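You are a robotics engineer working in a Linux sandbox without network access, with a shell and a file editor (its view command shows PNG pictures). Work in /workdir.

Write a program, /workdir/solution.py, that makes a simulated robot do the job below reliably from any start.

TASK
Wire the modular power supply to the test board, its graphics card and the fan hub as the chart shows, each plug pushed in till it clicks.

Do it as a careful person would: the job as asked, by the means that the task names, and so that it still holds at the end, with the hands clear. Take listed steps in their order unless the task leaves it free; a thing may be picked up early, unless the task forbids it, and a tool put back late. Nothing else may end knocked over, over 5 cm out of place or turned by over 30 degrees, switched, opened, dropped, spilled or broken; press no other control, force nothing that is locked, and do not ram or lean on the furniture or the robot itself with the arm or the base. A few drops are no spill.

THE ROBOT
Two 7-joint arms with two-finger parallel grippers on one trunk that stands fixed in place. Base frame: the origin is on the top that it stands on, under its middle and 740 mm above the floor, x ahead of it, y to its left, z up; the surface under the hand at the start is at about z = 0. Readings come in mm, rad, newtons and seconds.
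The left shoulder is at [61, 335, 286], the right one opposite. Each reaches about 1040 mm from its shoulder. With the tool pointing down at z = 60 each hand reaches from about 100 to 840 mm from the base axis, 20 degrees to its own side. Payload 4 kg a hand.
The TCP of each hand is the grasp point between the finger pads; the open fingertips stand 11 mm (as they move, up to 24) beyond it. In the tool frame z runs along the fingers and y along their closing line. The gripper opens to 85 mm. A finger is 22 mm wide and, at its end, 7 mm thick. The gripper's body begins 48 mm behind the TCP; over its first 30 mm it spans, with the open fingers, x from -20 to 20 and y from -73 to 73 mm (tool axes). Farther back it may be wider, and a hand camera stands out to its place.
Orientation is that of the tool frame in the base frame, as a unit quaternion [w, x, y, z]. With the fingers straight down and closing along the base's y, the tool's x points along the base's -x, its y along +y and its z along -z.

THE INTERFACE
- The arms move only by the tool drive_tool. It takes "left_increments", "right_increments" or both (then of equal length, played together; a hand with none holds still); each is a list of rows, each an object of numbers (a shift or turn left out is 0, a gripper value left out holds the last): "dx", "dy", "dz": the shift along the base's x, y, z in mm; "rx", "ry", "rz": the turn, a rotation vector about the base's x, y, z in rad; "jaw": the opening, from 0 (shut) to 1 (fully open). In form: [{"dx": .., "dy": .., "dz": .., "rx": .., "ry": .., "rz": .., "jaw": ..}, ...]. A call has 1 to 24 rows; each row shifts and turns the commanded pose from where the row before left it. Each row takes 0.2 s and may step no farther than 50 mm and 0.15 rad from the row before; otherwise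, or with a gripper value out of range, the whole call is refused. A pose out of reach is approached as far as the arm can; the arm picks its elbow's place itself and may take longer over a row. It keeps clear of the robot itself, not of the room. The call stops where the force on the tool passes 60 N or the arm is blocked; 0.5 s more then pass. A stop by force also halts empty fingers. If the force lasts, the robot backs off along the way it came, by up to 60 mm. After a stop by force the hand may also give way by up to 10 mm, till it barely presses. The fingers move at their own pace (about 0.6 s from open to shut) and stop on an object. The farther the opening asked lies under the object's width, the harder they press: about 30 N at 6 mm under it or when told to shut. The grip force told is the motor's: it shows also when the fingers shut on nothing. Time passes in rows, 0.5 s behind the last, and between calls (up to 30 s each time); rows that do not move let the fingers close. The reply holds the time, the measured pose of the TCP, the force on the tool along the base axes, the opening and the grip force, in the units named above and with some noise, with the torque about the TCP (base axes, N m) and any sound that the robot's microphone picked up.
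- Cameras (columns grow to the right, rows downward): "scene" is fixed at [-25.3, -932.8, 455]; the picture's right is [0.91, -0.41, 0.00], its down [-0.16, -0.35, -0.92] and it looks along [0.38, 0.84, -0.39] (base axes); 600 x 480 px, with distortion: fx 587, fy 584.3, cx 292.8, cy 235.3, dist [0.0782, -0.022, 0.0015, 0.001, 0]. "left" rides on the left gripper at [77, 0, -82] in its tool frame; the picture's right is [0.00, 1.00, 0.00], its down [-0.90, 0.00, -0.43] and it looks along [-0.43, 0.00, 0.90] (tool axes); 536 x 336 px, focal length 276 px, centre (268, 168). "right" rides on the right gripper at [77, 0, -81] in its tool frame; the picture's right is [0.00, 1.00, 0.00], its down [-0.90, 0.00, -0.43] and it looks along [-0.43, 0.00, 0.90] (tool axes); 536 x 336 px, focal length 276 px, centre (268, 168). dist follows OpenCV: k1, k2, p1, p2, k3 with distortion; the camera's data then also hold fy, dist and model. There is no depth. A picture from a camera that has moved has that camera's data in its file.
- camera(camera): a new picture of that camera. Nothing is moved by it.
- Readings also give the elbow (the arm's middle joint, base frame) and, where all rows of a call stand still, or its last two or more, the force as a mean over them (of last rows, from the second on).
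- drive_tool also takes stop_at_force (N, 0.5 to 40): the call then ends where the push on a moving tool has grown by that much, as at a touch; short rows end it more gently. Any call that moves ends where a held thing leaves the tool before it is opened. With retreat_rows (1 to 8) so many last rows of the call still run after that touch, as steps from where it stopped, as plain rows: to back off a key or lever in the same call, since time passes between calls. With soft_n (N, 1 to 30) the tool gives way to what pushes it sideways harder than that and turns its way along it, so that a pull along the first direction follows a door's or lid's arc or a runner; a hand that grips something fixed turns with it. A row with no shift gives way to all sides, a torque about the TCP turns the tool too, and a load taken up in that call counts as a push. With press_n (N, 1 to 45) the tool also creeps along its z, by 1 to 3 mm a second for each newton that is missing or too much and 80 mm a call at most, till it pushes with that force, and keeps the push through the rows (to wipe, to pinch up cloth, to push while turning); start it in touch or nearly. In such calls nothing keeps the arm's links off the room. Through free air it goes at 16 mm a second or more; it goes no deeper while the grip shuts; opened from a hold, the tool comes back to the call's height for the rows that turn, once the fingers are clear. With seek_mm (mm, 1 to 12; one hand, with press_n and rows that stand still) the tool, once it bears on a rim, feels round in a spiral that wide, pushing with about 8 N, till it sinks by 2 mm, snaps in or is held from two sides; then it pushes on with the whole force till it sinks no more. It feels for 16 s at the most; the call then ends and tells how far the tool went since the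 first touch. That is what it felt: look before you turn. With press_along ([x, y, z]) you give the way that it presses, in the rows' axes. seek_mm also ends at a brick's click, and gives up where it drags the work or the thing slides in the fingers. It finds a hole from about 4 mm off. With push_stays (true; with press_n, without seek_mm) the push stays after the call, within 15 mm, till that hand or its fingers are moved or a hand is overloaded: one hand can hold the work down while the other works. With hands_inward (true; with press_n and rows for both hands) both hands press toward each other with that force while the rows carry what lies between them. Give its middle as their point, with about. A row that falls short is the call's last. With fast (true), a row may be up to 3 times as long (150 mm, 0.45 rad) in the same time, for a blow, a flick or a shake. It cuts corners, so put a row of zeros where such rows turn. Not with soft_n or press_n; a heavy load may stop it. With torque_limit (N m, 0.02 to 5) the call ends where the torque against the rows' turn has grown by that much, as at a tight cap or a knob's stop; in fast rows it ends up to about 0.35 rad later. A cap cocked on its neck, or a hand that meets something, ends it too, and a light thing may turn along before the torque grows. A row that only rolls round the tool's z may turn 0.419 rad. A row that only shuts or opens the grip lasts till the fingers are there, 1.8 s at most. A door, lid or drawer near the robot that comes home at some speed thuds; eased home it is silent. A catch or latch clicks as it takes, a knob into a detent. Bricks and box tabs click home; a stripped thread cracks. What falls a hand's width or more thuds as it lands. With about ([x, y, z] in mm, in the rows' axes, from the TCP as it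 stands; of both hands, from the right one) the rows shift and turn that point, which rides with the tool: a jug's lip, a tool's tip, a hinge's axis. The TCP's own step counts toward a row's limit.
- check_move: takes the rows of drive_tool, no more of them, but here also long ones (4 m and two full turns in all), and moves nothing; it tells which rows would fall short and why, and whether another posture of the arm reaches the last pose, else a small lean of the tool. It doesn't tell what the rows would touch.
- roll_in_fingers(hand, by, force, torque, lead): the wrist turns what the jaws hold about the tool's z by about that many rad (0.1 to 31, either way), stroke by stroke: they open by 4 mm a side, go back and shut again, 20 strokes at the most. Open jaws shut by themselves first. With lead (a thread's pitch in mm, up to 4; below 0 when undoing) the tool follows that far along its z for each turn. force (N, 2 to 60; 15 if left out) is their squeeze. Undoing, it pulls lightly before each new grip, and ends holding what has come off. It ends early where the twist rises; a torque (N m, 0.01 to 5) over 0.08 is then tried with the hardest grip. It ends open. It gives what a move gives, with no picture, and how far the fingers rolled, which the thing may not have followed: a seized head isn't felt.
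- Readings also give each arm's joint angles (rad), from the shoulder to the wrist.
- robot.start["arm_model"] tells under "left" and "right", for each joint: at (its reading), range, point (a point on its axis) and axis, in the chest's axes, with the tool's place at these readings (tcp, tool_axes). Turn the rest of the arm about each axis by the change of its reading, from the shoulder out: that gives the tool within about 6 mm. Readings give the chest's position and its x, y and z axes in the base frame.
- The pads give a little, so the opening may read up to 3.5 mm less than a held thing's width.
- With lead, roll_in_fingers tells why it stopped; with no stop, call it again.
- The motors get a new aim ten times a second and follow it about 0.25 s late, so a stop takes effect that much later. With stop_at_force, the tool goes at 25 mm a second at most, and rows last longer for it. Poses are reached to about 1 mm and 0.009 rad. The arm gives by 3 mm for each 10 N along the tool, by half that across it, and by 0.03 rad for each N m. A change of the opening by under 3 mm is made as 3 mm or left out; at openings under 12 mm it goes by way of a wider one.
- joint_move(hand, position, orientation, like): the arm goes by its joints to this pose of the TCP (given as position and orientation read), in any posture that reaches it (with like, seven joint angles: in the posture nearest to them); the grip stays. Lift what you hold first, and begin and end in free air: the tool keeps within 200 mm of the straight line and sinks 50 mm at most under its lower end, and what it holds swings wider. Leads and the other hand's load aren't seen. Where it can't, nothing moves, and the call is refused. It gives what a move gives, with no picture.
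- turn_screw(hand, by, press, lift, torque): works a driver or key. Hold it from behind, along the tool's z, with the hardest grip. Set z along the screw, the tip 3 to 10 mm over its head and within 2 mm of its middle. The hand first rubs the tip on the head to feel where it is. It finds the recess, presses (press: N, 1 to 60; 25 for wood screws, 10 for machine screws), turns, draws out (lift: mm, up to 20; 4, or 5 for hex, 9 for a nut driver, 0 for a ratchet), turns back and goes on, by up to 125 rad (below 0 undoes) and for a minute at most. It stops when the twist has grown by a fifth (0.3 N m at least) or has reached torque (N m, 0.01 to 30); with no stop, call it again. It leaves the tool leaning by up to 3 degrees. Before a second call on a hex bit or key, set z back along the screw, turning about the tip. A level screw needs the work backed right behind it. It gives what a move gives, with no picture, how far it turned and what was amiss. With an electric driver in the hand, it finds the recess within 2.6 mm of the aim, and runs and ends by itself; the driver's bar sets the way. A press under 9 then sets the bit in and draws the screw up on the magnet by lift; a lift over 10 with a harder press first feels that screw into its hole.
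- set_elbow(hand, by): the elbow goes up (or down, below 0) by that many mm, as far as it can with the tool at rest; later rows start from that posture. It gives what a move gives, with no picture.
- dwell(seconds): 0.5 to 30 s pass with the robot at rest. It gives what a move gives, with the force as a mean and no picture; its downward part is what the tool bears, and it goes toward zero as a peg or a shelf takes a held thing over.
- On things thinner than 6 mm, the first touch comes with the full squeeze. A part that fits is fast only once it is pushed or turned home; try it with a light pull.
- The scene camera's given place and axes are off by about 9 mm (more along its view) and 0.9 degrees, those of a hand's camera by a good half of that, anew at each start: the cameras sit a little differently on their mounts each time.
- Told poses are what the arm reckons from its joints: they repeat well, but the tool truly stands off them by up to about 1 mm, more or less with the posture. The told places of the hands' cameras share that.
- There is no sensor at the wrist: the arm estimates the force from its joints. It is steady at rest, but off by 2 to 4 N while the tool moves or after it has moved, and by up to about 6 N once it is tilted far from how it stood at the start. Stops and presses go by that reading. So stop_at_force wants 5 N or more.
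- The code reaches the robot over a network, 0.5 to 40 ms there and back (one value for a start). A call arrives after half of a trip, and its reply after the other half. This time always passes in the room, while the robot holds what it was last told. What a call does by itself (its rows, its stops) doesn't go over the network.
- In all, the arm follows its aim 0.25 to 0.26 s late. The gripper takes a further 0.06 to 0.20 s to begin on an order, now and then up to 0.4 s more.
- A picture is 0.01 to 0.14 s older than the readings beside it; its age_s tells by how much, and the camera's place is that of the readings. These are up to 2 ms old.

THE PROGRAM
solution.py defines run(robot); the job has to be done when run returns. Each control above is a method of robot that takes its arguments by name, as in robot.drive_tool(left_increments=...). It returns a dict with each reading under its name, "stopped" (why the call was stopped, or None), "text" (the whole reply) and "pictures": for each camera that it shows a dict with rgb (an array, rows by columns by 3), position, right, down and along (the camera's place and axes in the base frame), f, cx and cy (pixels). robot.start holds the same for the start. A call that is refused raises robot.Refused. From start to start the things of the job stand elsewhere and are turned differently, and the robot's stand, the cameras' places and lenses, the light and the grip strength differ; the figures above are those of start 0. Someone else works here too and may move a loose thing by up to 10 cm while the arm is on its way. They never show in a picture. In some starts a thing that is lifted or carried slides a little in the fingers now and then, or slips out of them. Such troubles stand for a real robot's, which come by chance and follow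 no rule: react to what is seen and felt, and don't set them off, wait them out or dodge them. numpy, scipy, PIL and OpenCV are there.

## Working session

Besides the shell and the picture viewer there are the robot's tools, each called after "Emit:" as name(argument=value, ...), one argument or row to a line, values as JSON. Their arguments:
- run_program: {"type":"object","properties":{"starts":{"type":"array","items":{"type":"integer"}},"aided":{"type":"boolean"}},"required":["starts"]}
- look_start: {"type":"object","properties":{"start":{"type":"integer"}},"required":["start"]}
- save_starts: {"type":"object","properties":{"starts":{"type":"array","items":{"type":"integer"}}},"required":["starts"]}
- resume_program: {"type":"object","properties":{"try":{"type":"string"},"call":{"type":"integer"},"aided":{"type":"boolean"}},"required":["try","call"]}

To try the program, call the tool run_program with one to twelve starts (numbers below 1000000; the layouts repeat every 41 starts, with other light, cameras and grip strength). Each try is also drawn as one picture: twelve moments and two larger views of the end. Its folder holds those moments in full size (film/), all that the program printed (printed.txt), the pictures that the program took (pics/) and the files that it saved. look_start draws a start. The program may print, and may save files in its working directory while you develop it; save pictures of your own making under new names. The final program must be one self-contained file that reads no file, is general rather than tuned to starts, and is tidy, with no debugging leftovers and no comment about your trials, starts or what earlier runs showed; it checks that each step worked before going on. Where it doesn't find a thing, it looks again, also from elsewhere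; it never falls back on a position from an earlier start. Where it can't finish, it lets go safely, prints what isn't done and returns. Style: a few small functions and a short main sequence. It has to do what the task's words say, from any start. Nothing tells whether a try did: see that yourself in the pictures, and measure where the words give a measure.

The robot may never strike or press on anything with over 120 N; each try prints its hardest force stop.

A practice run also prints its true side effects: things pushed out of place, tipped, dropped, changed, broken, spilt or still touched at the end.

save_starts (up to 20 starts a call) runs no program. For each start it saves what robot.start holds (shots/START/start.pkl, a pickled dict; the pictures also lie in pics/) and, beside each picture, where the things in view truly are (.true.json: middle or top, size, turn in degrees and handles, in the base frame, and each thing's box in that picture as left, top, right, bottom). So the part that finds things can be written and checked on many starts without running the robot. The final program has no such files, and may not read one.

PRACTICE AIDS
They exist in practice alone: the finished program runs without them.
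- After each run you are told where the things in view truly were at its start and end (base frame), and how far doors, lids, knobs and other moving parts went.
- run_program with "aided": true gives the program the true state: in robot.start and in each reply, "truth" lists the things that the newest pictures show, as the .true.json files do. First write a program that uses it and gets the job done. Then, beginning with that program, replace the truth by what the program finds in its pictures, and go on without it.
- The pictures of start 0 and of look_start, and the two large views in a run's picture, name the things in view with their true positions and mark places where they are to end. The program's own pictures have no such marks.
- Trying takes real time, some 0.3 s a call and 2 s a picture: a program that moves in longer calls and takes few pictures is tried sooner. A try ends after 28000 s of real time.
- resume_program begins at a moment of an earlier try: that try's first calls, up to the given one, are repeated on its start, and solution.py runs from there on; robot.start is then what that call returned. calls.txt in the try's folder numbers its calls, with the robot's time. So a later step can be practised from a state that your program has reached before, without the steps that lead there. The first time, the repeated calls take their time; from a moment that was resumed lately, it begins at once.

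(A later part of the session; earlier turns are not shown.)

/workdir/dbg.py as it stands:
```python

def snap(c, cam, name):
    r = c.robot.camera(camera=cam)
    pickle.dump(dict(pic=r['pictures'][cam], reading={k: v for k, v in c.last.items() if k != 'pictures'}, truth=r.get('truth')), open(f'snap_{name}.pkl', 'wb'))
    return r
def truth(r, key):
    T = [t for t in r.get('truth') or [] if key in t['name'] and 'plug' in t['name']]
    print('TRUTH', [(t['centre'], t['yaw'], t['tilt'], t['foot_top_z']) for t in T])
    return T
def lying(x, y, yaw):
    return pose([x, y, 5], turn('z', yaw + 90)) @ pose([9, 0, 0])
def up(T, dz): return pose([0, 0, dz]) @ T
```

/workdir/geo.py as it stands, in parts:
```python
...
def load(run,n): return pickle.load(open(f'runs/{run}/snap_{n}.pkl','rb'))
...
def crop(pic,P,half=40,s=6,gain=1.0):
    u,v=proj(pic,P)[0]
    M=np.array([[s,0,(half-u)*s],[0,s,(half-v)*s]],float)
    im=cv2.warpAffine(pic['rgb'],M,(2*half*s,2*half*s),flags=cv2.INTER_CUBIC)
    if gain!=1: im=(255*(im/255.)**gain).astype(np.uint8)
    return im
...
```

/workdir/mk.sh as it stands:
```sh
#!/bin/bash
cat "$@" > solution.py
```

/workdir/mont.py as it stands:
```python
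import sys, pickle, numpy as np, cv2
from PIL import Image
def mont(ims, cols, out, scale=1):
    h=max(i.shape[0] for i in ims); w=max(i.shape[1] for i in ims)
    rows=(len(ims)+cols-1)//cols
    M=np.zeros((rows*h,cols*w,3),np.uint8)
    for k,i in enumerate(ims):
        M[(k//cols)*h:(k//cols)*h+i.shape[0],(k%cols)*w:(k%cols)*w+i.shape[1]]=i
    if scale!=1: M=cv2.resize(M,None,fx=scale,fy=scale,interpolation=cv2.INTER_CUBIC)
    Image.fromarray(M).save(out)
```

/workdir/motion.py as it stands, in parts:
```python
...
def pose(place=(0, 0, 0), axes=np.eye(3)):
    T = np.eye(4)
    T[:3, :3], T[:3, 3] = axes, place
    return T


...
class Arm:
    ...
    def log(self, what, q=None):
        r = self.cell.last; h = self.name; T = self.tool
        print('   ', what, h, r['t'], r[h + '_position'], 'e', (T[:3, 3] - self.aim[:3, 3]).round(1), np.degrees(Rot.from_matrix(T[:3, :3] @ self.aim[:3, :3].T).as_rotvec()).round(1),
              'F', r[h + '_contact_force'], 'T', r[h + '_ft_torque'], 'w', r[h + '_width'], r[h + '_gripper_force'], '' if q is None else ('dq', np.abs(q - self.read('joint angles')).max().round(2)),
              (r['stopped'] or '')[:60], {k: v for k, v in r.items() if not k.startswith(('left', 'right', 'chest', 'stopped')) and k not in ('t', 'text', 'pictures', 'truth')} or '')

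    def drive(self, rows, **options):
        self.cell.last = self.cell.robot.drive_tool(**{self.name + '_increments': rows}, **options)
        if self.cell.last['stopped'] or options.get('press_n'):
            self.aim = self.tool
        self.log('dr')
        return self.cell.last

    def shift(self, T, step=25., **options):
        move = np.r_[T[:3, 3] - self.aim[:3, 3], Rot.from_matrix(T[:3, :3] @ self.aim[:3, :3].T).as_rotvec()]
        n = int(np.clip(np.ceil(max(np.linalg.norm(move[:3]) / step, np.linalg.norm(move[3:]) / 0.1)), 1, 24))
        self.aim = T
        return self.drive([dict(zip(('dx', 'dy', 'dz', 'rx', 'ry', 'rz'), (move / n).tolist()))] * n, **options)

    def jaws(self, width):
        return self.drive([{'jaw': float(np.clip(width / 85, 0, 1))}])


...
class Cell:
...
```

Emit:
resume_program(
  try="007_start10",
  call=56,
  aided=true,
)

```text
start 10: the program ran to its end; ended at 195 s after 44 calls; force stops 0; side effects: none; picture: runs/009_start10/film.png
truly, at the start (base frame, mm): twenty-four-pin power lead middle [310.0, -333.0, 6.0]; black twenty-four-pin plug middle [379.0, -256.0, 7.0], turned -66.0 degrees; black twenty-four-pin plug middle [414.0, -334.0, 7.0], turned -66.0 degrees; eight-pin power lead middle [243.0, 220.0, 4.0]; white eight-pin plug middle [350.0, 267.0, 7.0], turned -79.0 degrees; white eight-pin plug middle [360.0, 216.0, 7.0], turned -79.0 degrees; six-pin power lead middle [218.0, 382.0, 4.0]; red six-pin plug middle [327.0, 375.0, 7.0], turned -107.0 degrees; red six-pin plug middle [313.0, 327.0, 7.0], turned -107.0 degrees; four-pin power lead middle [268.0, -455.0, 3.0]; blue four-pin plug middle [363.0, -448.0, 7.0], turned -102.0 degrees; blue four-pin plug middle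 [352.0, -501.0, 7.0], turned -102.0 degrees; wiring chart middle [605.0, 217.0, 133.0], turned -88.0 degrees
truly, at the end (base frame, mm): black twenty-four-pin plug middle [414.0, -334.0, 7.0], turned -66.0 degrees; eight-pin power lead middle [349.0, 149.0, 82.0]; white eight-pin plug middle [354.0, 270.0, 11.0], turned -35.0 degrees; white eight-pin plug middle [464.0, 117.0, 42.0], turned -90.0 degrees; six-pin power lead middle [218.0, 382.0, 4.0]; red six-pin plug middle [327.0, 375.0, 7.0], turned -107.0 degrees; red six-pin plug middle [313.0, 327.0, 7.0], turned -107.0 degrees; four-pin power lead middle [268.0, -455.0, 3.0]; blue four-pin plug middle [363.0, -448.0, 7.0], turned -102.0 degrees; blue four-pin plug middle [352.0, -501.0, 7.0], turned -102.0 degrees; wiring chart middle [605.0, 217.0, 133.0], turned -88.0 degrees
 [ 0.2  0.2 -0.3] [-0.1  0.2  0. ] F [1.1, 0.4, 0.0] T [-0.03, 0.18, 0.02] w 18.9 40.7   
    dr right 181.5 [460.7, 117.5, 64.4] e [0. 0. 0.] [0. 0. 0.] F [0.8, -0.2, 1.3] T [0.0, 0.11, 0.04] w 18.9 40.9  stopped in row 9 (right hand): the force on the tool changed 
    dr right 183.0 [460.7, 117.7, 62.8] e [0. 0. 0.] [0. 0. 0.] F [-2.5, -4.2, 9.9] T [-0.11, 0.13, 0.02] w 18.9 41.5   
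    dr right 184.5 [461.0, 117.9, 58.4] e [0. 0. 0.] [0. 0. 0.] F [-1.7, -4.3, 12.8] T [-0.18, 0.33, -0.02] w 18.9 40.8   {'heard': 'snap'}
    dr right 186.1 [461.1, 117.9, 58.4] e [0. 0. 0.] [0. 0. 0.] F [-3.7, -6.8, 19.9] T [-0.23, 0.45, -0.05] w 18.9 40.7   
    dr right 187.6 [461.3, 117.9, 58.2] e [0. 0. 0.] [0. 0. 0.] F [-4.6, -8.3, 24.2] T [-0.25, 0.5, -0.03] w 18.9 40.7   
    dr right 189.1 [461.6, 117.8, 57.4] e [0. 0. 0.] [0. 0. 0.] F [-5.6, -9.5, 29.1] T [-0.32, 0.39, -0.02] w 18.9 40.9   
    dr right 190.6 [461.9, 117.7, 55.5] e [0. 0. 0.] [0. 0. 0.] F [-8.6, -11.1, 34.9] T [-0.42, 0.32, -0.11] w 18.9 41.5   
    dr right 192.1 [462.0, 117.7, 55.4] e [0. 0. 0.] [0. 0. 0.] F [-9.8, -12.5, 39.7] T [-0.49, 0.39, -0.09] w 18.9 40.5   
t: 192.1
left_position: [400.1, 380.3, 250.4]
left_orientation: [0.001, 1.0, 0.002, 0.0]
left_contact_force: [2.2, -0.3, 0.2]
left_mean force: [2.04, -0.3, 0.29]
left_ft_torque: [-0.08, 0.15, -0.05]
left_width: 39.7
left_gripper_force: 0.1
left_joint angles: [-0.188, 0.154, -0.042, 1.887, 0.005, 1.103, 0.141]
left_elbow: [122.0, 347.0, 701.9]
right_position: [462.0, 117.7, 55.4]
right_orientation: [0.002, 1.0, -0.002, -0.001]
right_contact_force: [-9.8, -12.5, 39.7]
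right_mean force: [-9.64, -12.41, 38.81]
right_ft_torque: [-0.49, 0.39, -0.09]
right_width: 18.9
right_gripper_force: 40.5
right_joint angles: [0.801, 0.939, -0.075, 1.206, 0.072, 1.004, -0.887]
right_elbow: [300.2, -89.9, 534.1]
right joints allow a turn about the tool's z of: [2.793, -4.538]
chest position: [-0.1, 0.0, 285.8]
chest axes: [[1.0, 0.0, 0.0006], [0.0, 1.0, 0.0001], [-0.0006, -0.0001, 1.0]]
TRUTH [([354.0, 271.0, 11.0], -35.0, 71, [-2.0, 24.0]), ([464.0, 117.0, 42.0], -90.0, 0, [23.0, 60.0])]
    dr right 193.7 [462.6, 115.1, 54.8] e [ 0.6 -2.6 -0.6] [-0.1  0.1  0.1] F [-0.6, -2.5, 1.1] T [-0.13, 0.09, -0.04] w 34.3 0.0   
    dr right 195.0 [461.3, 115.5, 110.5] e [ -1.3   0.4 -24.3] [ 0.2 -0.  -0. ] F [0.8, 1.6, -0.7] T [-0.21, 0.13, 0.08] w 34.3 0.0   
TRUTH [([354.0, 270.0, 11.0], -35.0, 71, [-2.0, 24.0]), ([464.0, 117.0, 42.0], -90.0, 0, [23.0, 60.0])]
```

```bash
cd /workdir && cat runs/009_start10/printed.txt | cut -c1-330 | grep -v '^left_'
```

```text
    dr right 69.0 [462.6, 116.3, 71.2] e [0.  0.3 0.7] [0. 0. 0.] F [0.6, 0.7, 0.8] T [0.0, 0.1, -0.14] w 18.9 40.9   
    dr right 71.2 [462.5, 116.2, 68.1] e [0. 0. 0.] [0. 0. 0.] F [0.2, -0.1, 0.8] T [0.12, 0.03, 0.05] w 18.9 41.2  stopped in row 8 (right hand): the force on the tool changed 
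    dr right 88.3 [459.9, 116.8, 61.6] e [0. 0. 0.] [0. 0. 0.] F [-1.7, 6.4, 8.2] T [0.15, -0.12, -0.12] w 18.9 41.3   {'the right tool went since the first touch': [-2.5, 0.7, -6.3]}
TRUTH [([354.0, 270.0, 11.0], -35.0, 72, [-2.0, 23.0]), ([463.0, 117.0, 45.0], -89.0, 4, [26.0, 64.0])]
    dr right 89.4 [460.7, 116.8, 62.3] e [ 0.8  0.  -9.7] [ 0.2 -0.1  0.2] F [4.9, 14.0, -10.7] T [0.33, -0.07, -0.03] w 18.9 40.8   
    dr right 90.1 [460.9, 117.1, 62.4] e [-2.2 -0.9 -8.1] [-0.1  0.3  0.2] F [0.3, 10.1, -6.4] T [0.32, 0.07, -0.09] w 18.9 40.8   
    dr right 92.0 [461.0, 117.2, 62.4] e [0. 0. 0.] [0. 0. 0.] F [0.7, 1.6, 0.2] T [0.0, 0.08, -0.09] w 18.9 41.0  stopped in row 7 (right hand): the force on the tool changed 
    dr right 101.1 [460.8, 118.1, 60.1] e [0. 0. 0.] [0. 0. 0.] F [0.5, 0.9, 2.0] T [-0.1, 0.03, -0.02] w 18.9 40.6  stopped in row 2 (right hand): it sank and bears again, or i {'the right tool went since the first touch': [-0.1, 0.6, -2.2], 'heard': 'snap'}
TRUTH [([354.0, 270.0, 11.0], -35.0, 72, [-2.0, 23.0]), ([463.0, 117.0, 43.0], -89.0, 3, [24.0, 62.0])]
    dr right 102.2 [460.3, 118.4, 71.8] e [-0.5  0.3 -0.2] [0. 0. 0.] F [0.8, 0.5, -2.1] T [0.0, 0.35, -0.08] w 18.9 40.6   {'heard': 'pop'}
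    dr right 103.0 [459.1, 116.1, 70.5] e [-0.5  0.1  0. ] [0. 0. 0.] F [0.0, 0.8, 0.7] T [-0.07, 0.1, 0.1] w 18.9 41.0   
    dr right 105.3 [459.7, 117.0, 65.1] e [ 0.1  1.  -5.4] [ 0.3 -0.2  0. ] F [1.0, 1.6, 5.3] T [0.13, 0.01, -0.03] w 18.9 41.4   
    dr right 122.0 [460.6, 117.3, 59.7] e [0. 0. 0.] [0. 0. 0.] F [1.6, 1.4, 2.4] T [0.14, 0.1, -0.08] w 18.9 40.8  stopped in row 2 (right hand): it sank and bears again, or i {'the right tool went since the first touch': [0.6, 0.3, -5.4], 'heard': 'snap'}
TRUTH [([354.0, 270.0, 11.0], -35.0, 72, [-2.0, 23.0]), ([463.0, 117.0, 43.0], -90.0, 4, [24.0, 62.0])]
    dr right 123.1 [460.4, 116.9, 72.5] e [-0.2 -0.4  0.5] [-0.3 -0.3 -0.2] F [0.0, 0.9, 0.7] T [-0.03, -0.07, -0.02] w 18.9 41.0   {'heard': 'pop'}
    dr right 123.8 [460.2, 120.6, 70.5] e [-0.4  0.1  0. ] [-0.3 -0.2 -0.1] F [0.8, 0.0, 1.0] T [0.16, 0.09, 0.06] w 18.9 41.3   
    dr right 125.9 [460.0, 120.6, 68.2] e [0. 0. 0.] [0. 0. 0.] F [0.1, -0.3, 0.8] T [0.18, -0.09, -0.01] w 18.9 40.5  stopped in row 8 (right hand): the force on the tool changed 
    dr right 135.6 [460.7, 117.5, 62.9] e [0. 0. 0.] [0. 0. 0.] F [0.8, 0.3, 1.9] T [0.09, 0.05, 0.01] w 18.9 40.5  stopped in row 2 (right hand): it sank and bears again, or i {'the right tool went since the first touch': [0.8, -3.3, -5.3]}
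TRUTH [([354.0, 270.0, 11.0], -35.0, 72, [-2.0, 24.0]), ([463.0, 117.0, 46.0], -89.0, 2, [28.0, 65.0])]
    dr right 136.6 [460.7, 117.2, 72.0] e [ 0.  -0.3  0. ] [ 0.1 -0.  -0.1] F [0.4, 1.0, -0.6] T [-0.09, 0.1, 0.02] w 18.9 40.6   
    dr right 137.3 [459.6, 118.9, 70.5] e [ 1.  -0.1  0. ] [ 0.1 -0.  -0.1] F [1.2, 0.1, 0.8] T [0.09, 0.16, -0.11] w 18.9 40.9   
    dr right 139.5 [458.7, 119.0, 67.8] e [0. 0. 0.] [0. 0. 0.] F [0.9, -0.1, 0.9] T [0.1, 0.13, 0.05] w 18.9 40.8  stopped in row 8 (right hand): the force on the tool changed 
    dr right 156.6 [460.4, 116.7, 61.1] e [0. 0. 0.] [0. 0. 0.] F [0.9, 7.1, 7.8] T [0.27, 0.02, -0.23] w 18.9 40.8   {'the right tool went since the first touch': [1.6, -2.3, -6.5]}
TRUTH [([354.0, 270.0, 11.0], -35.0, 72, [-2.0, 23.0]), ([463.0, 117.0, 45.0], -89.0, 4, [26.0, 64.0])]
    dr right 157.7 [460.7, 117.1, 64.4] e [ 0.3  0.4 -7.6] [0.3 0.1 0.1] F [4.5, 9.8, -4.1] T [0.42, -0.11, 0.03] w 18.9 41.1   
    dr right 158.4 [460.7, 116.6, 67.3] e [-2.9  1.6 -3.2] [0.5 0.3 0.2] F [0.6, 9.6, 0.2] T [0.53, -0.04, -0.02] w 18.9 40.5   
    dr right 160.3 [460.9, 116.9, 65.4] e [0. 0. 0.] [0. 0. 0.] F [0.7, 1.0, -0.8] T [0.16, -0.02, 0.11] w 18.9 40.4  stopped in row 7 (right hand): the force on the tool changed 
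    dr right 177.3 [461.2, 116.9, 59.3] e [0. 0. 0.] [0. 0. 0.] F [0.3, -1.4, -0.2] T [0.27, 0.05, 0.02] w 18.9 40.7  stopped in row 2 (right hand): it sank and bears again, or i {'the right tool went since the first touch': [0.3, -0.1, -5.2], 'heard': 'snap'}
TRUTH [([354.0, 270.0, 11.0], -35.0, 72, [-2.0, 23.0]), ([463.0, 117.0, 43.0], -89.0, 2, [24.0, 62.0])]
    dr right 178.4 [460.8, 116.9, 71.3] e [-0.4  0.  -0.7] [-0.2  0.2  0. ] F [0.2, 0.9, -0.3] T [-0.06, -0.05, 0.01] w 18.9 40.9   {'heard': 'pop'}
    dr right 179.1 [461.2, 118.1, 70.2] e [ 0.2  0.2 -0.3] [-0.1  0.2  0. ] F [1.1, 0.4, 0.0] T [-0.03, 0.18, 0.02] w 18.9 40.7   
    dr right 181.5 [460.7, 117.5, 64.4] e [0. 0. 0.] [0. 0. 0.] F [0.8, -0.2, 1.3] T [0.0, 0.11, 0.04] w 18.9 40.9  stopped in row 9 (right hand): the force on the tool changed 
    dr right 183.0 [460.7, 117.7, 62.8] e [0. 0. 0.] [0. 0. 0.] F [-2.5, -4.2, 9.9] T [-0.11, 0.13, 0.02] w 18.9 41.5   
    dr right 184.5 [461.0, 117.9, 58.4] e [0. 0. 0.] [0. 0. 0.] F [-1.7, -4.3, 12.8] T [-0.18, 0.33, -0.02] w 18.9 40.8   {'heard': 'snap'}
    dr right 186.1 [461.1, 117.9, 58.4] e [0. 0. 0.] [0. 0. 0.] F [-3.7, -6.8, 19.9] T [-0.23, 0.45, -0.05] w 18.9 40.7   
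    dr right 187.6 [461.3, 117.9, 58.2] e [0. 0. 0.] [0. 0. 0.] F [-4.6, -8.3, 24.2] T [-0.25, 0.5, -0.03] w 18.9 40.7   
    dr right 189.1 [461.6, 117.8, 57.4] e [0. 0. 0.] [0. 0. 0.] F [-5.6, -9.5, 29.1] T [-0.32, 0.39, -0.02] w 18.9 40.9   
    dr right 190.6 [461.9, 117.7, 55.5] e [0. 0. 0.] [0. 0. 0.] F [-8.6, -11.1, 34.9] T [-0.42, 0.32, -0.11] w 18.9 41.5   
    dr right 192.1 [462.0, 117.7, 55.4] e [0. 0. 0.] [0. 0. 0.] F [-9.8, -12.5, 39.7] T [-0.49, 0.39, -0.09] w 18.9 40.5   
t: 192.1
right_position: [462.0, 117.7, 55.4]
right_orientation: [0.002, 1.0, -0.002, -0.001]
right_contact_force: [-9.8, -12.5, 39.7]
right_mean force: [-9.64, -12.41, 38.81]
right_ft_torque: [-0.49, 0.39, -0.09]
right_width: 18.9
right_gripper_force: 40.5
right_joint angles: [0.801, 0.939, -0.075, 1.206, 0.072, 1.004, -0.887]
right_elbow: [300.2, -89.9, 534.1]
right joints allow a turn about the tool's z of: [2.793, -4.538]
chest position: [-0.1, 0.0, 285.8]
chest axes: [[1.0, 0.0, 0.0006], [0.0, 1.0, 0.0001], [-0.0006, -0.0001, 1.0]]
TRUTH [([354.0, 271.0, 11.0], -35.0, 71, [-2.0, 24.0]), ([464.0, 117.0, 42.0], -90.0, 0, [23.0, 60.0])]
    dr right 193.7 [462.6, 115.1, 54.8] e [ 0.6 -2.6 -0.6] [-0.1  0.1  0.1] F [-0.6, -2.5, 1.1] T [-0.13, 0.09, -0.04] w 34.3 0.0   
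    dr right 195.0 [461.3, 115.5, 110.5] e [ -1.3   0.4 -24.3] [ 0.2 -0.  -0. ] F [0.8, 1.6, -0.7] T [-0.21, 0.13, 0.08] w 34.3 0.0   
TRUTH [([354.0, 270.0, 11.0], -35.0, 71, [-2.0, 24.0]), ([464.0, 117.0, 42.0], -90.0, 0, [23.0, 60.0])]
```

```bash
cd /workdir && ls runs/005_start10 | tr '\n' ' ' && python3 -c "
from geo import *
from mont import mont
P={'k':(379,-256,7),'b':(363,-448,7),'w':(360,216,7),'r':(313,327,7)}
ims=[]
for k in 'kbwr':
  for i in range(3):
    s=load('005_start10',f'{k}{i}');ims.append(crop(s['pic'],P[k],70,3))
    print(k,i,np.linalg.norm(s['pic']['position']-np.array(P[k])))
mont(ims,3,'v/a.png')
"
```

```text
calls.txt film film.png pics printed.txt snap_b0.pkl snap_b1.pkl snap_b2.pkl snap_b24_0.pkl snap_b24_1.pkl snap_b24_2.pkl snap_b8_0.pkl snap_b8_1.pkl snap_b8_2.pkl snap_gpu0.pkl snap_gpu1.pkl snap_gpu2.pkl snap_hub0.pkl snap_hub1.pkl snap_hub2.pkl snap_hub3.pkl snap_k0.pkl snap_k1.pkl snap_k2.pkl snap_psu0.pkl snap_psu1.pkl snap_psu2.pkl snap_psu3.pkl snap_r0.pkl snap_r1.pkl snap_r2.pkl snap_w0.pkl snap_w1.pkl snap_w2.pkl solution.py k 0 131.56162054337884
k 1 118.1856167221714
k 2 128.3748417720544
b 0 125.00295996495443
b 1 124.85839979753065
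b 2 130.299693015755
w 0 135.1464390947834
w 1 136.43137469072136
w 2 172.5672622486664
r 0 133.55017783589807
r 1 135.47431490876787
r 2 171.29927028449362
```

View /workdir/v/a.png

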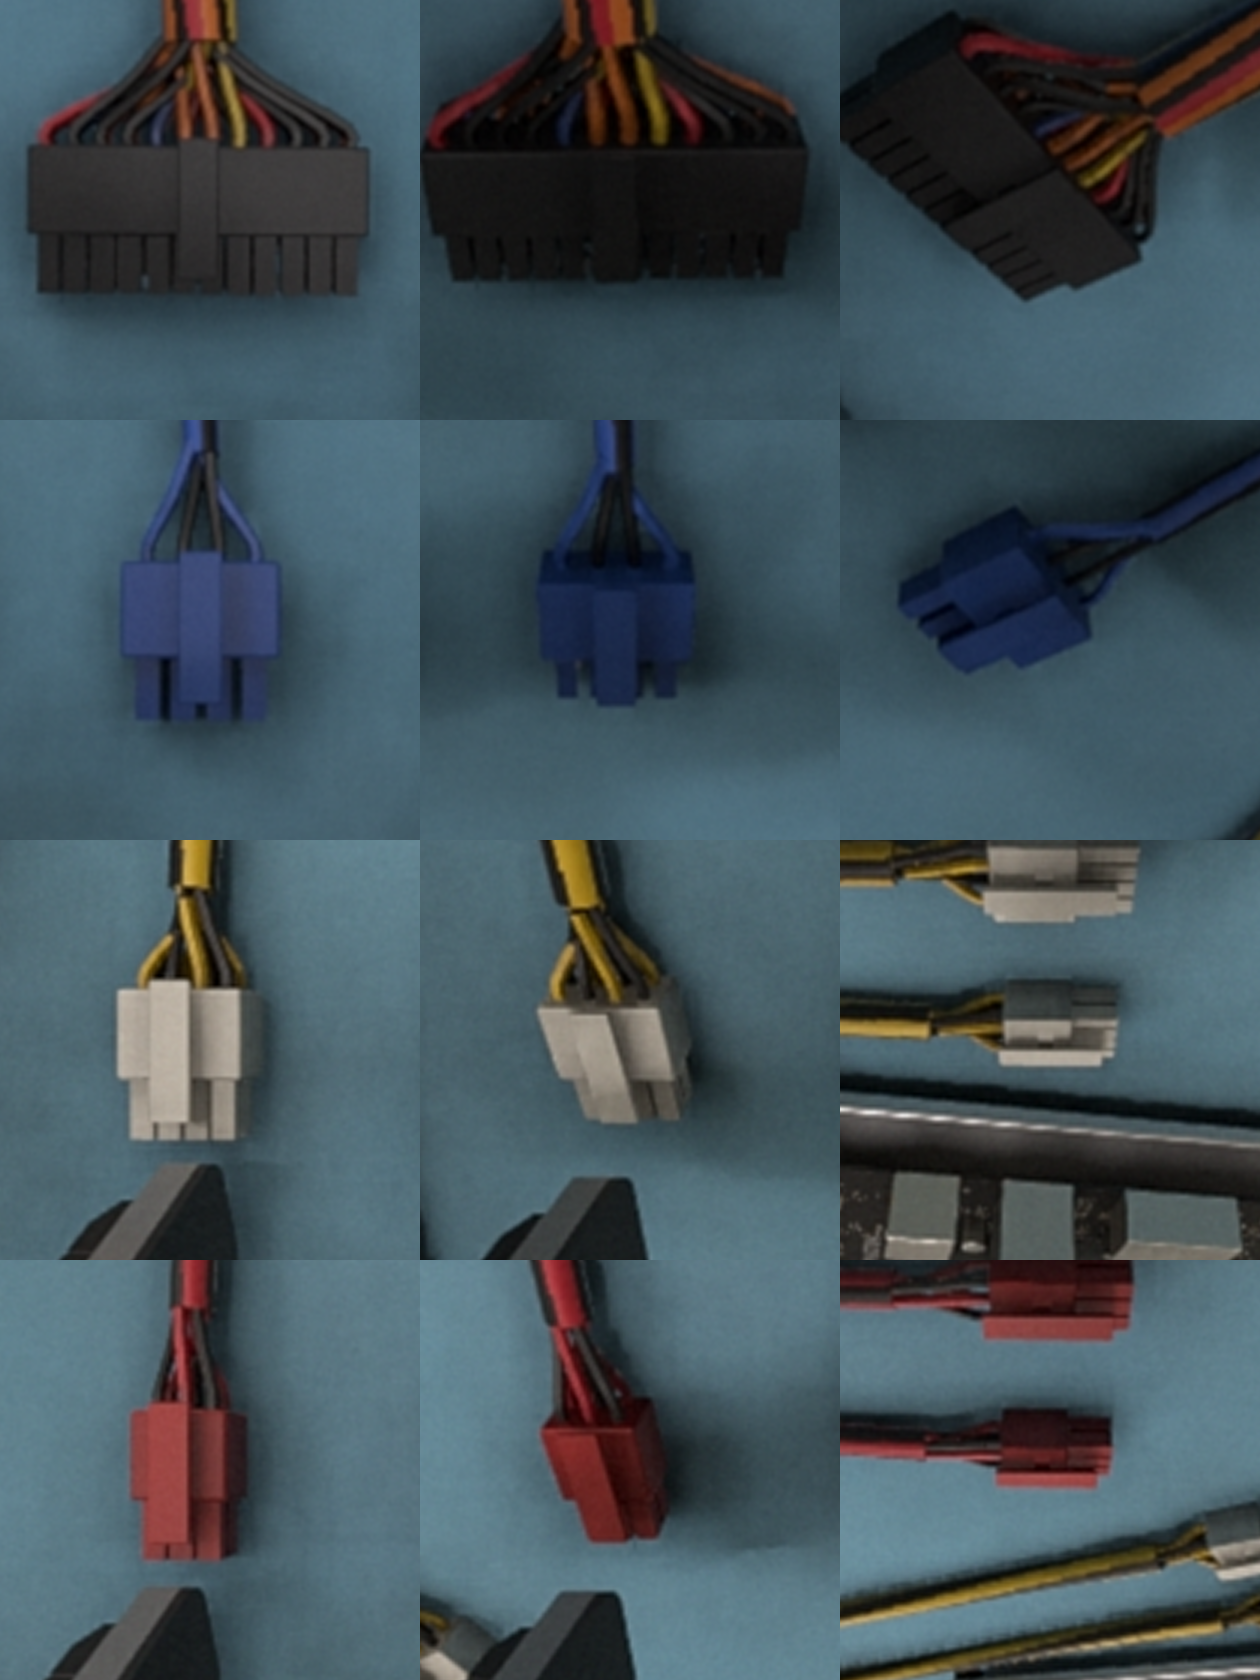

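```bash
cd /workdir && cat > exp3.py <<'EOF'

def run(robot):
    c = Cell(robot); R = c.right
    T0 = R.tool
    r = R.drive([{'dx': 1}] * 14, stop_at_force=6); truth(snap(c, 'right', 'touch'), 'black')
    for f in (10, 15, 20, 25, 30, 35, 40, 45):
        r = R.drive([{}] * 5, press_n=f, press_along=[1, 0, 0]); truth(snap(c, 'right', f'p{f}'), 'black')
        if r.get('heard'): break
    print(r['text'])
    R.drive([{}] * 3)
    R.jaws(66); R.shift(up(R.tool, 80)); truth(snap(c, 'right', 'after'), 'black'); snap(c, 'scene', 's3')
EOF
./mk.sh motion.py dbg.py exp3.py
```

```text
(no output)
```

Emit:
resume_program(
  try="006_start10",
  call=26,
  aided=true,
)

```text
start 10: the program ran to its end; ended at 47 s after 23 calls; force stops 0; side effects: none; picture: runs/010_start10/film.png
truly, at the start (base frame, mm): twenty-four-pin power lead middle [310.0, -333.0, 6.0]; black twenty-four-pin plug middle [379.0, -256.0, 7.0], turned -66.0 degrees; black twenty-four-pin plug middle [414.0, -334.0, 7.0], turned -66.0 degrees; eight-pin power lead middle [243.0, 220.0, 4.0]; white eight-pin plug middle [350.0, 267.0, 7.0], turned -79.0 degrees; white eight-pin plug middle [360.0, 216.0, 7.0], turned -79.0 degrees; six-pin power lead middle [218.0, 382.0, 4.0]; red six-pin plug middle [327.0, 375.0, 7.0], turned -107.0 degrees; red six-pin plug middle [313.0, 327.0, 7.0], turned -107.0 degrees; four-pin power lead middle [268.0, -455.0, 3.0]; blue four-pin plug middle [363.0, -448.0, 7.0], turned -102.0 degrees; blue four-pin plug middle [352.0, -501.0, 7.0], turned -102.0 degrees; wiring chart middle [605.0, 217.0, 133.0], turned -88.0 degrees
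truly, at the end (base frame, mm): twenty-four-pin power lead middle [333.0, -188.0, 18.0]; black twenty-four-pin plug middle [417.0, -107.0, 31.0], turned -90.0 degrees; black twenty-four-pin plug middle [416.0, -297.0, 7.0], turned -124.0 degrees; eight-pin power lead middle [243.0, 220.0, 4.0]; white eight-pin plug middle [350.0, 267.0, 7.0], turned -79.0 degrees; white eight-pin plug middle [360.0, 216.0, 7.0], turned -79.0 degrees; six-pin power lead middle [218.0, 382.0, 4.0]; red six-pin plug middle [327.0, 375.0, 7.0], turned -107.0 degrees; red six-pin plug middle [313.0, 327.0, 7.0], turned -107.0 degrees; four-pin power lead middle [268.0, -455.0, 3.0]; wiring chart middle [605.0, 217.0, 133.0], turned -88.0 degrees
[0.0, 14.0])]
    dr right 41.7 [414.6, -106.2, 48.7] e [0. 0. 0.] [0. 0. 0.] F [-39.7, -4.9, 10.0] T [-0.2, 0.55, -0.23] w 52.4 40.8   {'the left upper arm leant on something, up to 11 N': '', 'hardest press of base, trunk or arm so far': '53 N'}
TRUTH [([417.0, -107.0, 31.0], -90.0, 92, [24.0, 39.0]), ([416.0, -297.0, 7.0], -124.0, 90, [0.0, 14.0])]
    dr right 43.2 [414.9, -106.1, 48.9] e [0. 0. 0.] [0. 0. 0.] F [-41.3, -5.2, 10.8] T [0.39, 0.6, 0.26] w 52.4 40.8   {'the left upper arm leant on something, up to 12 N': '', 'hardest press of base, trunk or arm so far': '53 N'}
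TRUTH [([417.0, -107.0, 31.0], -90.0, 91, [24.0, 38.0]), ([416.0, -297.0, 7.0], -124.0, 89, [0.0, 14.0])]
t: 43.2
left_position: [350.1, 347.0, 300.8]
left_orientation: [0.002, 0.005, 1.0, 0.006]
left_contact_force: [0.3, -0.7, -0.1]
left_mean force: [0.35, -0.71, -0.28]
left_ft_torque: [-0.01, -0.19, -0.09]
left_width: 85.3
left_gripper_force: 0.0
left_joint angles: [-1.302, 0.534, -1.826, 1.88, 0.532, 1.435, 2.508]
left_elbow: [103.0, 535.0, 650.9]
right_position: [414.9, -106.1, 48.9]
right_orientation: [0.058, 0.002, 0.998, 0.001]
right_contact_force: [-41.3, -5.2, 10.8]
right_mean force: [-40.75, -4.73, 10.58]
right_ft_torque: [0.39, 0.6, 0.26]
right_width: 52.4
right_gripper_force: 40.8
right_joint angles: [0.026, 0.817, -0.88, 2.018, 1.101, 0.77, 1.532]
right_elbow: [364.0, -329.8, 577.1]
right joints allow a turn about the tool's z of: [6.283, -1.571]
the left upper arm leant on something, up to 12 N
chest position: [-0.0, 0.0, 285.8]
chest axes: [[1.0, 0.0, 0.0001], [0.0, 1.0, 0.0002], [-0.0001, -0.0002, 1.0]]
hardest press of base, trunk or arm so far: 53 N
    dr right 44.3 [414.9, -106.1, 48.9] e [0. 0. 0.] [ 0.   0.  -0.1] F [-40.9, -7.0, 12.9] T [0.4, 0.61, 0.37] w 52.4 41.0   {'the left upper arm leant on something, up to 10 N': '', 'hardest press of base, trunk or arm so far': '53 N'}
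    dr right 45.5 [427.5, -103.7, 46.2] e [12.6  2.4 -2.7] [ 0.2 -1.4  0.2] F [-26.5, 3.6, -0.6] T [-0.1, 0.52, -0.42] w 67.2 1.9   {'the left upper arm leant on something, up to 13 N': '', 'hardest press of base, trunk or arm so far': '53 N'}
    dr right 46.8 [455.5, -104.7, 126.0] e [28.  -1.  -0.2] [ 0.3 -3.   0.4] F [0.5, 0.0, -0.8] T [0.02, 0.11, 0.15] w 66.4 0.1   {'the left upper arm leant on something, up to 11 N': '', 'hardest press of base, trunk or arm so far': '53 N'}
TRUTH [([417.0, -107.0, 31.0], -90.0, 91, [24.0, 39.0]), ([416.0, -297.0, 7.0], -124.0, 90, [0.0, 14.0])]
```

```bash
cd /workdir && cat runs/010_start10/printed.txt | cut -c1-230 | grep -v '^left_'
```

```text
    dr right 31.0 [404.9, -106.5, 49.7] e [0. 0. 0.] [0. 0. 0.] F [0.2, 0.0, 0.7] T [-0.1, 0.05, 0.11] w 52.4 41.1  stopped in row 9 (right hand): the force on the tool changed {'the left upper arm leant on something, up to 10 N':
TRUTH [([412.0, -107.0, 32.0], -91.0, 90, [25.0, 39.0]), ([416.0, -300.0, 7.0], -123.0, 90, [0.0, 14.0])]
    dr right 32.5 [405.9, -106.0, 49.8] e [0. 0. 0.] [0. 0. 0.] F [-10.7, 0.2, 1.3] T [-0.28, 0.31, 0.16] w 52.4 40.3   {'the left upper arm leant on something, up to 11 N': '', 'hardest press of base, trunk or arm so far': '53 N'
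TRUTH [([413.0, -107.0, 32.0], -91.0, 89, [25.0, 39.0]), ([416.0, -299.0, 7.0], -123.0, 90, [0.0, 14.0])]
    dr right 34.0 [407.0, -106.3, 50.0] e [0. 0. 0.] [0. 0. 0.] F [-14.9, 1.0, 2.6] T [-0.27, 0.22, 0.11] w 52.4 40.4   {'the left upper arm leant on something, up to 11 N': '', 'hardest press of base, trunk or arm so far': '53 N'
TRUTH [([414.0, -107.0, 32.0], -91.0, 89, [25.0, 39.0]), ([416.0, -299.0, 7.0], -123.0, 90, [0.0, 14.0])]
    dr right 35.6 [408.1, -106.5, 49.9] e [0. 0. 0.] [0. 0. 0.] F [-19.9, -1.3, 6.2] T [-0.15, 0.39, 0.0] w 52.4 40.6   {'the left upper arm leant on something, up to 10 N': '', 'hardest press of base, trunk or arm so far': '53 N'
TRUTH [([415.0, -107.0, 32.0], -90.0, 89, [25.0, 39.0]), ([417.0, -298.0, 7.0], -124.0, 90, [0.0, 14.0])]
    dr right 37.1 [409.3, -106.3, 49.1] e [0. 0. 0.] [0. 0. 0.] F [-24.2, -1.9, 6.2] T [-0.06, 0.3, 0.16] w 52.4 39.9   {'the left upper arm leant on something, up to 10 N': '', 'hardest press of base, trunk or arm so far': '53 N'
TRUTH [([415.0, -107.0, 31.0], -90.0, 91, [24.0, 38.0]), ([416.0, -298.0, 7.0], -124.0, 90, [0.0, 14.0])]
    dr right 38.6 [414.3, -106.3, 48.5] e [0. 0. 0.] [0. 0. 0.] F [-27.6, -2.9, 4.8] T [0.11, 0.39, -0.12] w 52.4 41.0   {'the left upper arm leant on something, up to 11 N': '', 'hardest press of base, trunk or arm so far': '53 N
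TRUTH [([417.0, -107.0, 31.0], -90.0, 92, [24.0, 39.0]), ([416.0, -297.0, 7.0], -124.0, 90, [0.0, 14.0])]
    dr right 40.1 [414.4, -106.3, 48.6] e [0. 0. 0.] [0. 0. 0.] F [-34.8, -5.1, 8.1] T [-0.04, 0.53, -0.27] w 52.4 41.0   {'the left upper arm leant on something, up to 10 N': '', 'hardest press of base, trunk or arm so far': '53 
TRUTH [([417.0, -107.0, 31.0], -90.0, 92, [24.0, 39.0]), ([416.0, -297.0, 7.0], -124.0, 90, [0.0, 14.0])]
    dr right 41.7 [414.6, -106.2, 48.7] e [0. 0. 0.] [0. 0. 0.] F [-39.7, -4.9, 10.0] T [-0.2, 0.55, -0.23] w 52.4 40.8   {'the left upper arm leant on something, up to 11 N': '', 'hardest press of base, trunk or arm so far': '53 
TRUTH [([417.0, -107.0, 31.0], -90.0, 92, [24.0, 39.0]), ([416.0, -297.0, 7.0], -124.0, 90, [0.0, 14.0])]
    dr right 43.2 [414.9, -106.1, 48.9] e [0. 0. 0.] [0. 0. 0.] F [-41.3, -5.2, 10.8] T [0.39, 0.6, 0.26] w 52.4 40.8   {'the left upper arm leant on something, up to 12 N': '', 'hardest press of base, trunk or arm so far': '53 N'
TRUTH [([417.0, -107.0, 31.0], -90.0, 91, [24.0, 38.0]), ([416.0, -297.0, 7.0], -124.0, 89, [0.0, 14.0])]
t: 43.2
right_position: [414.9, -106.1, 48.9]
right_orientation: [0.058, 0.002, 0.998, 0.001]
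right_contact_force: [-41.3, -5.2, 10.8]
right_mean force: [-40.75, -4.73, 10.58]
right_ft_torque: [0.39, 0.6, 0.26]
right_width: 52.4
right_gripper_force: 40.8
right_joint angles: [0.026, 0.817, -0.88, 2.018, 1.101, 0.77, 1.532]
right_elbow: [364.0, -329.8, 577.1]
right joints allow a turn about the tool's z of: [6.283, -1.571]
the left upper arm leant on something, up to 12 N
chest position: [-0.0, 0.0, 285.8]
chest axes: [[1.0, 0.0, 0.0001], [0.0, 1.0, 0.0002], [-0.0001, -0.0002, 1.0]]
hardest press of base, trunk or arm so far: 53 N
    dr right 44.3 [414.9, -106.1, 48.9] e [0. 0. 0.] [ 0.   0.  -0.1] F [-40.9, -7.0, 12.9] T [0.4, 0.61, 0.37] w 52.4 41.0   {'the left upper arm leant on something, up to 10 N': '', 'hardest press of base, trunk or arm so far': 
    dr right 45.5 [427.5, -103.7, 46.2] e [12.6  2.4 -2.7] [ 0.2 -1.4  0.2] F [-26.5, 3.6, -0.6] T [-0.1, 0.52, -0.42] w 67.2 1.9   {'the left upper arm leant on something, up to 13 N': '', 'hardest press of base, trunk or arm so 
    dr right 46.8 [455.5, -104.7, 126.0] e [28.  -1.  -0.2] [ 0.3 -3.   0.4] F [0.5, 0.0, -0.8] T [0.02, 0.11, 0.15] w 66.4 0.1   {'the left upper arm leant on something, up to 11 N': '', 'hardest press of base, trunk or arm so fa
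TRUTH [([417.0, -107.0, 31.0], -90.0, 91, [24.0, 39.0]), ([416.0, -297.0, 7.0], -124.0, 90, [0.0, 14.0])]
```

```bash
cd /workdir && cat > exp3.py <<'EOF'

def run(robot):
    c = Cell(robot); R = c.right
    T0 = R.tool
    R.shift(pose([0, 0, -1]) @ T0)
    r = R.drive([{'dx': 1}] * 14, stop_at_force=6); truth(snap(c, 'right', 'touch'), 'black')
    for f in (10, 15, 20, 25):
        r = R.drive([{}] * 5, press_n=f, press_along=[1, 0, 0], soft_n=2); truth(snap(c, 'right', f'p{f}'), 'black')
        if r.get('heard'): break
    for k in range(6):
        r = R.drive([{'dx': -3}])
        if r['right_contact_force'][0] > -5: break
    R.jaws(66)
    T1 = R.tool
    R.shift(pose([-30, 0, 0]) @ T1); R.jaws(36); snap(c, 'right', 'behind')
    r = R.drive([{'dx': 2}] * 16, stop_at_force=6); truth(snap(c, 'right', 'touch2'), 'black')
    for f in (20, 25, 30, 35, 40, 45):
        r = R.drive([{}] * 5, press_n=f, press_along=[1, 0, 0]); truth(snap(c, 'right', f'q{f}'), 'black')
        if r.get('heard'): break
    R.drive([{'dx': -5}] * 7)
    R.jaws(66); R.shift(up(R.tool, 80)); truth(snap(c, 'right', 'after'), 'black'); snap(c, 'scene', 's3')
EOF
sed -i "s/if not k.startswith(('left', 'right', 'chest', 'stopped'))/if not k.startswith(('left', 'right', 'chest', 'stopped', 'hardest', 'the left upper'))/" motion.py
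./mk.sh motion.py dbg.py exp3.py
```

```text
(no output)
```

Emit:
resume_program(
  try="006_start10",
  call=26,
  aided=true,
)

```text
start 10: the program ran to its end; ended at 53 s after 30 calls; force stops 0; side effects: none; picture: runs/011_start10/film.png
truly, at the start (base frame, mm): twenty-four-pin power lead middle [310.0, -333.0, 6.0]; black twenty-four-pin plug middle [379.0, -256.0, 7.0], turned -66.0 degrees; black twenty-four-pin plug middle [414.0, -334.0, 7.0], turned -66.0 degrees; eight-pin power lead middle [243.0, 220.0, 4.0]; white eight-pin plug middle [350.0, 267.0, 7.0], turned -79.0 degrees; white eight-pin plug middle [360.0, 216.0, 7.0], turned -79.0 degrees; six-pin power lead middle [218.0, 382.0, 4.0]; red six-pin plug middle [327.0, 375.0, 7.0], turned -107.0 degrees; red six-pin plug middle [313.0, 327.0, 7.0], turned -107.0 degrees; four-pin power lead middle [268.0, -455.0, 3.0]; blue four-pin plug middle [363.0, -448.0, 7.0], turned -102.0 degrees; blue four-pin plug middle [352.0, -501.0, 7.0], turned -102.0 degrees; wiring chart middle [605.0, 217.0, 133.0], turned -88.0 degrees
truly, at the end (base frame, mm): twenty-four-pin power lead middle [333.0, -187.0, 18.0]; black twenty-four-pin plug middle [419.0, -107.0, 31.0], turned -90.0 degrees; black twenty-four-pin plug middle [416.0, -296.0, 7.0], turned -124.0 degrees; eight-pin power lead middle [243.0, 220.0, 4.0]; white eight-pin plug middle [350.0, 267.0, 7.0], turned -79.0 degrees; white eight-pin plug middle [360.0, 216.0, 7.0], turned -79.0 degrees; six-pin power lead middle [218.0, 382.0, 4.0]; red six-pin plug middle [327.0, 375.0, 7.0], turned -107.0 degrees; red six-pin plug middle [313.0, 327.0, 7.0], turned -107.0 degrees; four-pin power lead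 middle [268.0, -455.0, 3.0]; wiring chart middle [605.0, 217.0, 133.0], turned -88.0 degrees
 -107.0, 32.0], -91.0, 89, [25.0, 39.0]), ([417.0, -298.0, 7.0], -124.0, 90, [0.0, 14.0])]
    dr right 37.5 [408.5, -106.2, 50.0] e [0. 0. 0.] [0. 0. 0.] F [-23.9, -0.7, 2.8] T [0.09, 0.21, 0.01] w 52.4 40.6   
TRUTH [([415.0, -107.0, 32.0], -90.0, 89, [25.0, 39.0]), ([417.0, -298.0, 7.0], -124.0, 90, [0.0, 14.0])]
    dr right 38.2 [408.6, -106.4, 50.0] e [ 0.1 -0.2  0. ] [ 0.2 -0.   0.4] F [-19.1, 0.9, 0.9] T [-0.03, 0.28, 0.14] w 52.4 40.4   
    dr right 38.9 [408.6, -106.4, 49.9] e [ 0.1 -0.2 -0.1] [ 0.2 -0.2  0.2] F [-15.7, 0.4, -0.1] T [-0.03, 0.27, 0.13] w 52.4 40.7   
    dr right 39.6 [408.5, -106.4, 49.8] e [ 0.  -0.2 -0.2] [ 0.3 -0.6  0.1] F [-10.2, 1.5, -1.8] T [-0.05, 0.21, 0.15] w 52.4 40.2   
    dr right 40.4 [408.4, -106.4, 49.6] e [-0.1 -0.2 -0.4] [ 0.3 -0.9  0. ] F [-3.5, 1.0, -3.8] T [0.01, 0.22, 0.2] w 52.4 40.5   
    dr right 41.7 [408.3, -106.3, 49.6] e [-0.2 -0.1 -0.4] [ 0.2 -0.9  0.1] F [-0.3, -0.1, 1.1] T [0.11, 0.02, 0.09] w 66.4 0.1   
    dr right 42.6 [380.7, -106.9, 52.3] e [ 2.4 -0.6  2.7] [ 0.2 -1.7  0. ] F [0.8, 1.7, 1.3] T [-0.14, 0.16, -0.01] w 66.4 0.1   
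    dr right 43.7 [380.9, -106.7, 52.4] e [ 2.6 -0.4  2.8] [ 0.2 -1.7  0. ] F [0.5, 1.8, 1.3] T [-0.16, 0.13, 0.01] w 36.5 0.1   
    dr right 46.0 [391.3, -106.7, 51.0] e [0. 0. 0.] [0. 0. 0.] F [0.2, 1.4, -0.6] T [-0.14, 0.2, 0.05] w 36.5 0.0  stopped in row 9 (right hand): the force on the tool changed 
TRUTH [([415.0, -107.0, 32.0], -90.0, 90, [25.0, 38.0]), ([417.0, -298.0, 7.0], -124.0, 90, [0.0, 14.0])]
    dr right 47.5 [394.2, -106.5, 50.0] e [0. 0. 0.] [0. 0. 0.] F [-15.6, 0.4, 2.0] T [-0.17, 0.46, 0.03] w 37.5 2.4   
TRUTH [([417.0, -107.0, 31.0], -90.0, 93, [23.0, 39.0]), ([416.0, -297.0, 7.0], -124.0, 90, [0.0, 14.0])]
    dr right 49.0 [395.9, -106.8, 50.1] e [0. 0. 0.] [0. 0. 0.] F [-25.9, 0.2, 4.7] T [-0.2, 0.57, -0.09] w 37.5 3.1   {'heard': 'snap'}
TRUTH [([419.0, -107.0, 31.0], -90.0, 93, [23.0, 39.0]), ([416.0, -296.0, 7.0], -124.0, 89, [0.0, 14.0])]
    dr right 51.0 [375.3, -107.1, 51.8] e [-20.6  -0.3   1.7] [ 0.  -1.8 -0.2] F [1.5, 0.9, 0.0] T [-0.08, 0.23, 0.06] w 36.5 0.0   
    dr right 52.1 [375.3, -107.1, 51.8] e [-20.6  -0.3   1.7] [ 0.  -1.8 -0.2] F [1.9, 1.1, 0.0] T [-0.1, 0.28, 0.07] w 66.4 0.0   
    dr right 53.4 [353.9, -107.1, 134.1] e [-21.4   0.    2.3] [-0.  -1.7 -0. ] F [-0.3, 0.9, 0.6] T [-0.1, -0.09, 0.0] w 66.4 0.1   
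TRUTH [([419.0, -107.0, 31.0], -90.0, 92, [24.0, 39.0]), ([416.0, -296.0, 7.0], -124.0, 89, [0.0, 14.0])]
```

```bash
cd /workdir && cat runs/011_start10/printed.txt | cut -c1-230 | grep -v '^left_'
```

```text
    dr right 29.3 [400.8, -106.3, 49.6] e [0.  0.  0.9] [0. 0. 0.] F [1.5, -0.2, -0.4] T [-0.01, 0.1, 0.15] w 52.4 40.8   
    dr right 31.4 [404.2, -106.2, 49.6] e [0. 0. 0.] [0. 0. 0.] F [0.7, 0.0, 0.0] T [-0.09, 0.15, 0.19] w 52.4 41.1  stopped in row 8 (right hand): the force on the tool changed 
TRUTH [([411.0, -107.0, 32.0], -91.0, 90, [25.0, 39.0]), ([416.0, -300.0, 7.0], -123.0, 90, [0.0, 14.0])]
    dr right 32.9 [405.5, -106.2, 49.5] e [0. 0. 0.] [0. 0. 0.] F [-8.7, 1.1, 1.2] T [-0.17, 0.14, 0.1] w 52.4 40.5   
TRUTH [([413.0, -107.0, 32.0], -91.0, 90, [25.0, 38.0]), ([416.0, -299.0, 7.0], -123.0, 90, [0.0, 14.0])]
    dr right 34.4 [406.9, -106.2, 49.5] e [0. 0. 0.] [0. 0. 0.] F [-14.9, 0.2, 3.6] T [-0.01, 0.28, 0.0] w 52.4 40.9   
TRUTH [([414.0, -107.0, 32.0], -91.0, 90, [25.0, 39.0]), ([417.0, -298.0, 7.0], -124.0, 90, [0.0, 14.0])]
    dr right 36.0 [407.8, -106.1, 49.8] e [0. 0. 0.] [0. 0. 0.] F [-19.4, -0.8, 3.8] T [-0.01, 0.12, 0.0] w 52.4 40.4   
TRUTH [([415.0, -107.0, 32.0], -91.0, 89, [25.0, 39.0]), ([417.0, -298.0, 7.0], -124.0, 90, [0.0, 14.0])]
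    dr right 37.5 [408.5, -106.2, 50.0] e [0. 0. 0.] [0. 0. 0.] F [-23.9, -0.7, 2.8] T [0.09, 0.21, 0.01] w 52.4 40.6   
TRUTH [([415.0, -107.0, 32.0], -90.0, 89, [25.0, 39.0]), ([417.0, -298.0, 7.0], -124.0, 90, [0.0, 14.0])]
    dr right 38.2 [408.6, -106.4, 50.0] e [ 0.1 -0.2  0. ] [ 0.2 -0.   0.4] F [-19.1, 0.9, 0.9] T [-0.03, 0.28, 0.14] w 52.4 40.4   
    dr right 38.9 [408.6, -106.4, 49.9] e [ 0.1 -0.2 -0.1] [ 0.2 -0.2  0.2] F [-15.7, 0.4, -0.1] T [-0.03, 0.27, 0.13] w 52.4 40.7   
    dr right 39.6 [408.5, -106.4, 49.8] e [ 0.  -0.2 -0.2] [ 0.3 -0.6  0.1] F [-10.2, 1.5, -1.8] T [-0.05, 0.21, 0.15] w 52.4 40.2   
    dr right 40.4 [408.4, -106.4, 49.6] e [-0.1 -0.2 -0.4] [ 0.3 -0.9  0. ] F [-3.5, 1.0, -3.8] T [0.01, 0.22, 0.2] w 52.4 40.5   
    dr right 41.7 [408.3, -106.3, 49.6] e [-0.2 -0.1 -0.4] [ 0.2 -0.9  0.1] F [-0.3, -0.1, 1.1] T [0.11, 0.02, 0.09] w 66.4 0.1   
    dr right 42.6 [380.7, -106.9, 52.3] e [ 2.4 -0.6  2.7] [ 0.2 -1.7  0. ] F [0.8, 1.7, 1.3] T [-0.14, 0.16, -0.01] w 66.4 0.1   
    dr right 43.7 [380.9, -106.7, 52.4] e [ 2.6 -0.4  2.8] [ 0.2 -1.7  0. ] F [0.5, 1.8, 1.3] T [-0.16, 0.13, 0.01] w 36.5 0.1   
    dr right 46.0 [391.3, -106.7, 51.0] e [0. 0. 0.] [0. 0. 0.] F [0.2, 1.4, -0.6] T [-0.14, 0.2, 0.05] w 36.5 0.0  stopped in row 9 (right hand): the force on the tool changed 
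TRUTH [([415.0, -107.0, 32.0], -90.0, 90, [25.0, 38.0]), ([417.0, -298.0, 7.0], -124.0, 90, [0.0, 14.0])]
    dr right 47.5 [394.2, -106.5, 50.0] e [0. 0. 0.] [0. 0. 0.] F [-15.6, 0.4, 2.0] T [-0.17, 0.46, 0.03] w 37.5 2.4   
TRUTH [([417.0, -107.0, 31.0], -90.0, 93, [23.0, 39.0]), ([416.0, -297.0, 7.0], -124.0, 90, [0.0, 14.0])]
    dr right 49.0 [395.9, -106.8, 50.1] e [0. 0. 0.] [0. 0. 0.] F [-25.9, 0.2, 4.7] T [-0.2, 0.57, -0.09] w 37.5 3.1   {'heard': 'snap'}
TRUTH [([419.0, -107.0, 31.0], -90.0, 93, [23.0, 39.0]), ([416.0, -296.0, 7.0], -124.0, 89, [0.0, 14.0])]
    dr right 51.0 [375.3, -107.1, 51.8] e [-20.6  -0.3   1.7] [ 0.  -1.8 -0.2] F [1.5, 0.9, 0.0] T [-0.08, 0.23, 0.06] w 36.5 0.0   
    dr right 52.1 [375.3, -107.1, 51.8] e [-20.6  -0.3   1.7] [ 0.  -1.8 -0.2] F [1.9, 1.1, 0.0] T [-0.1, 0.28, 0.07] w 66.4 0.0   
    dr right 53.4 [353.9, -107.1, 134.1] e [-21.4   0.    2.3] [-0.  -1.7 -0. ] F [-0.3, 0.9, 0.6] T [-0.1, -0.09, 0.0] w 66.4 0.1   
TRUTH [([419.0, -107.0, 31.0], -90.0, 92, [24.0, 39.0]), ([416.0, -296.0, 7.0], -124.0, 89, [0.0, 14.0])]
```

```bash
cd /workdir && python3 -c "
from geo import *
from mont import mont
ims=[load('007_start10',n)['pic']['rgb'] for n in ['pre','held','shown','far','mid','at','got','got_l','over','near']]+[load('010_start10','touch')['pic']['rgb'],load('006_start10','near')['pic']['rgb']]
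mont(ims,3,'v/a.png')
"
```

```text
(no output)
```

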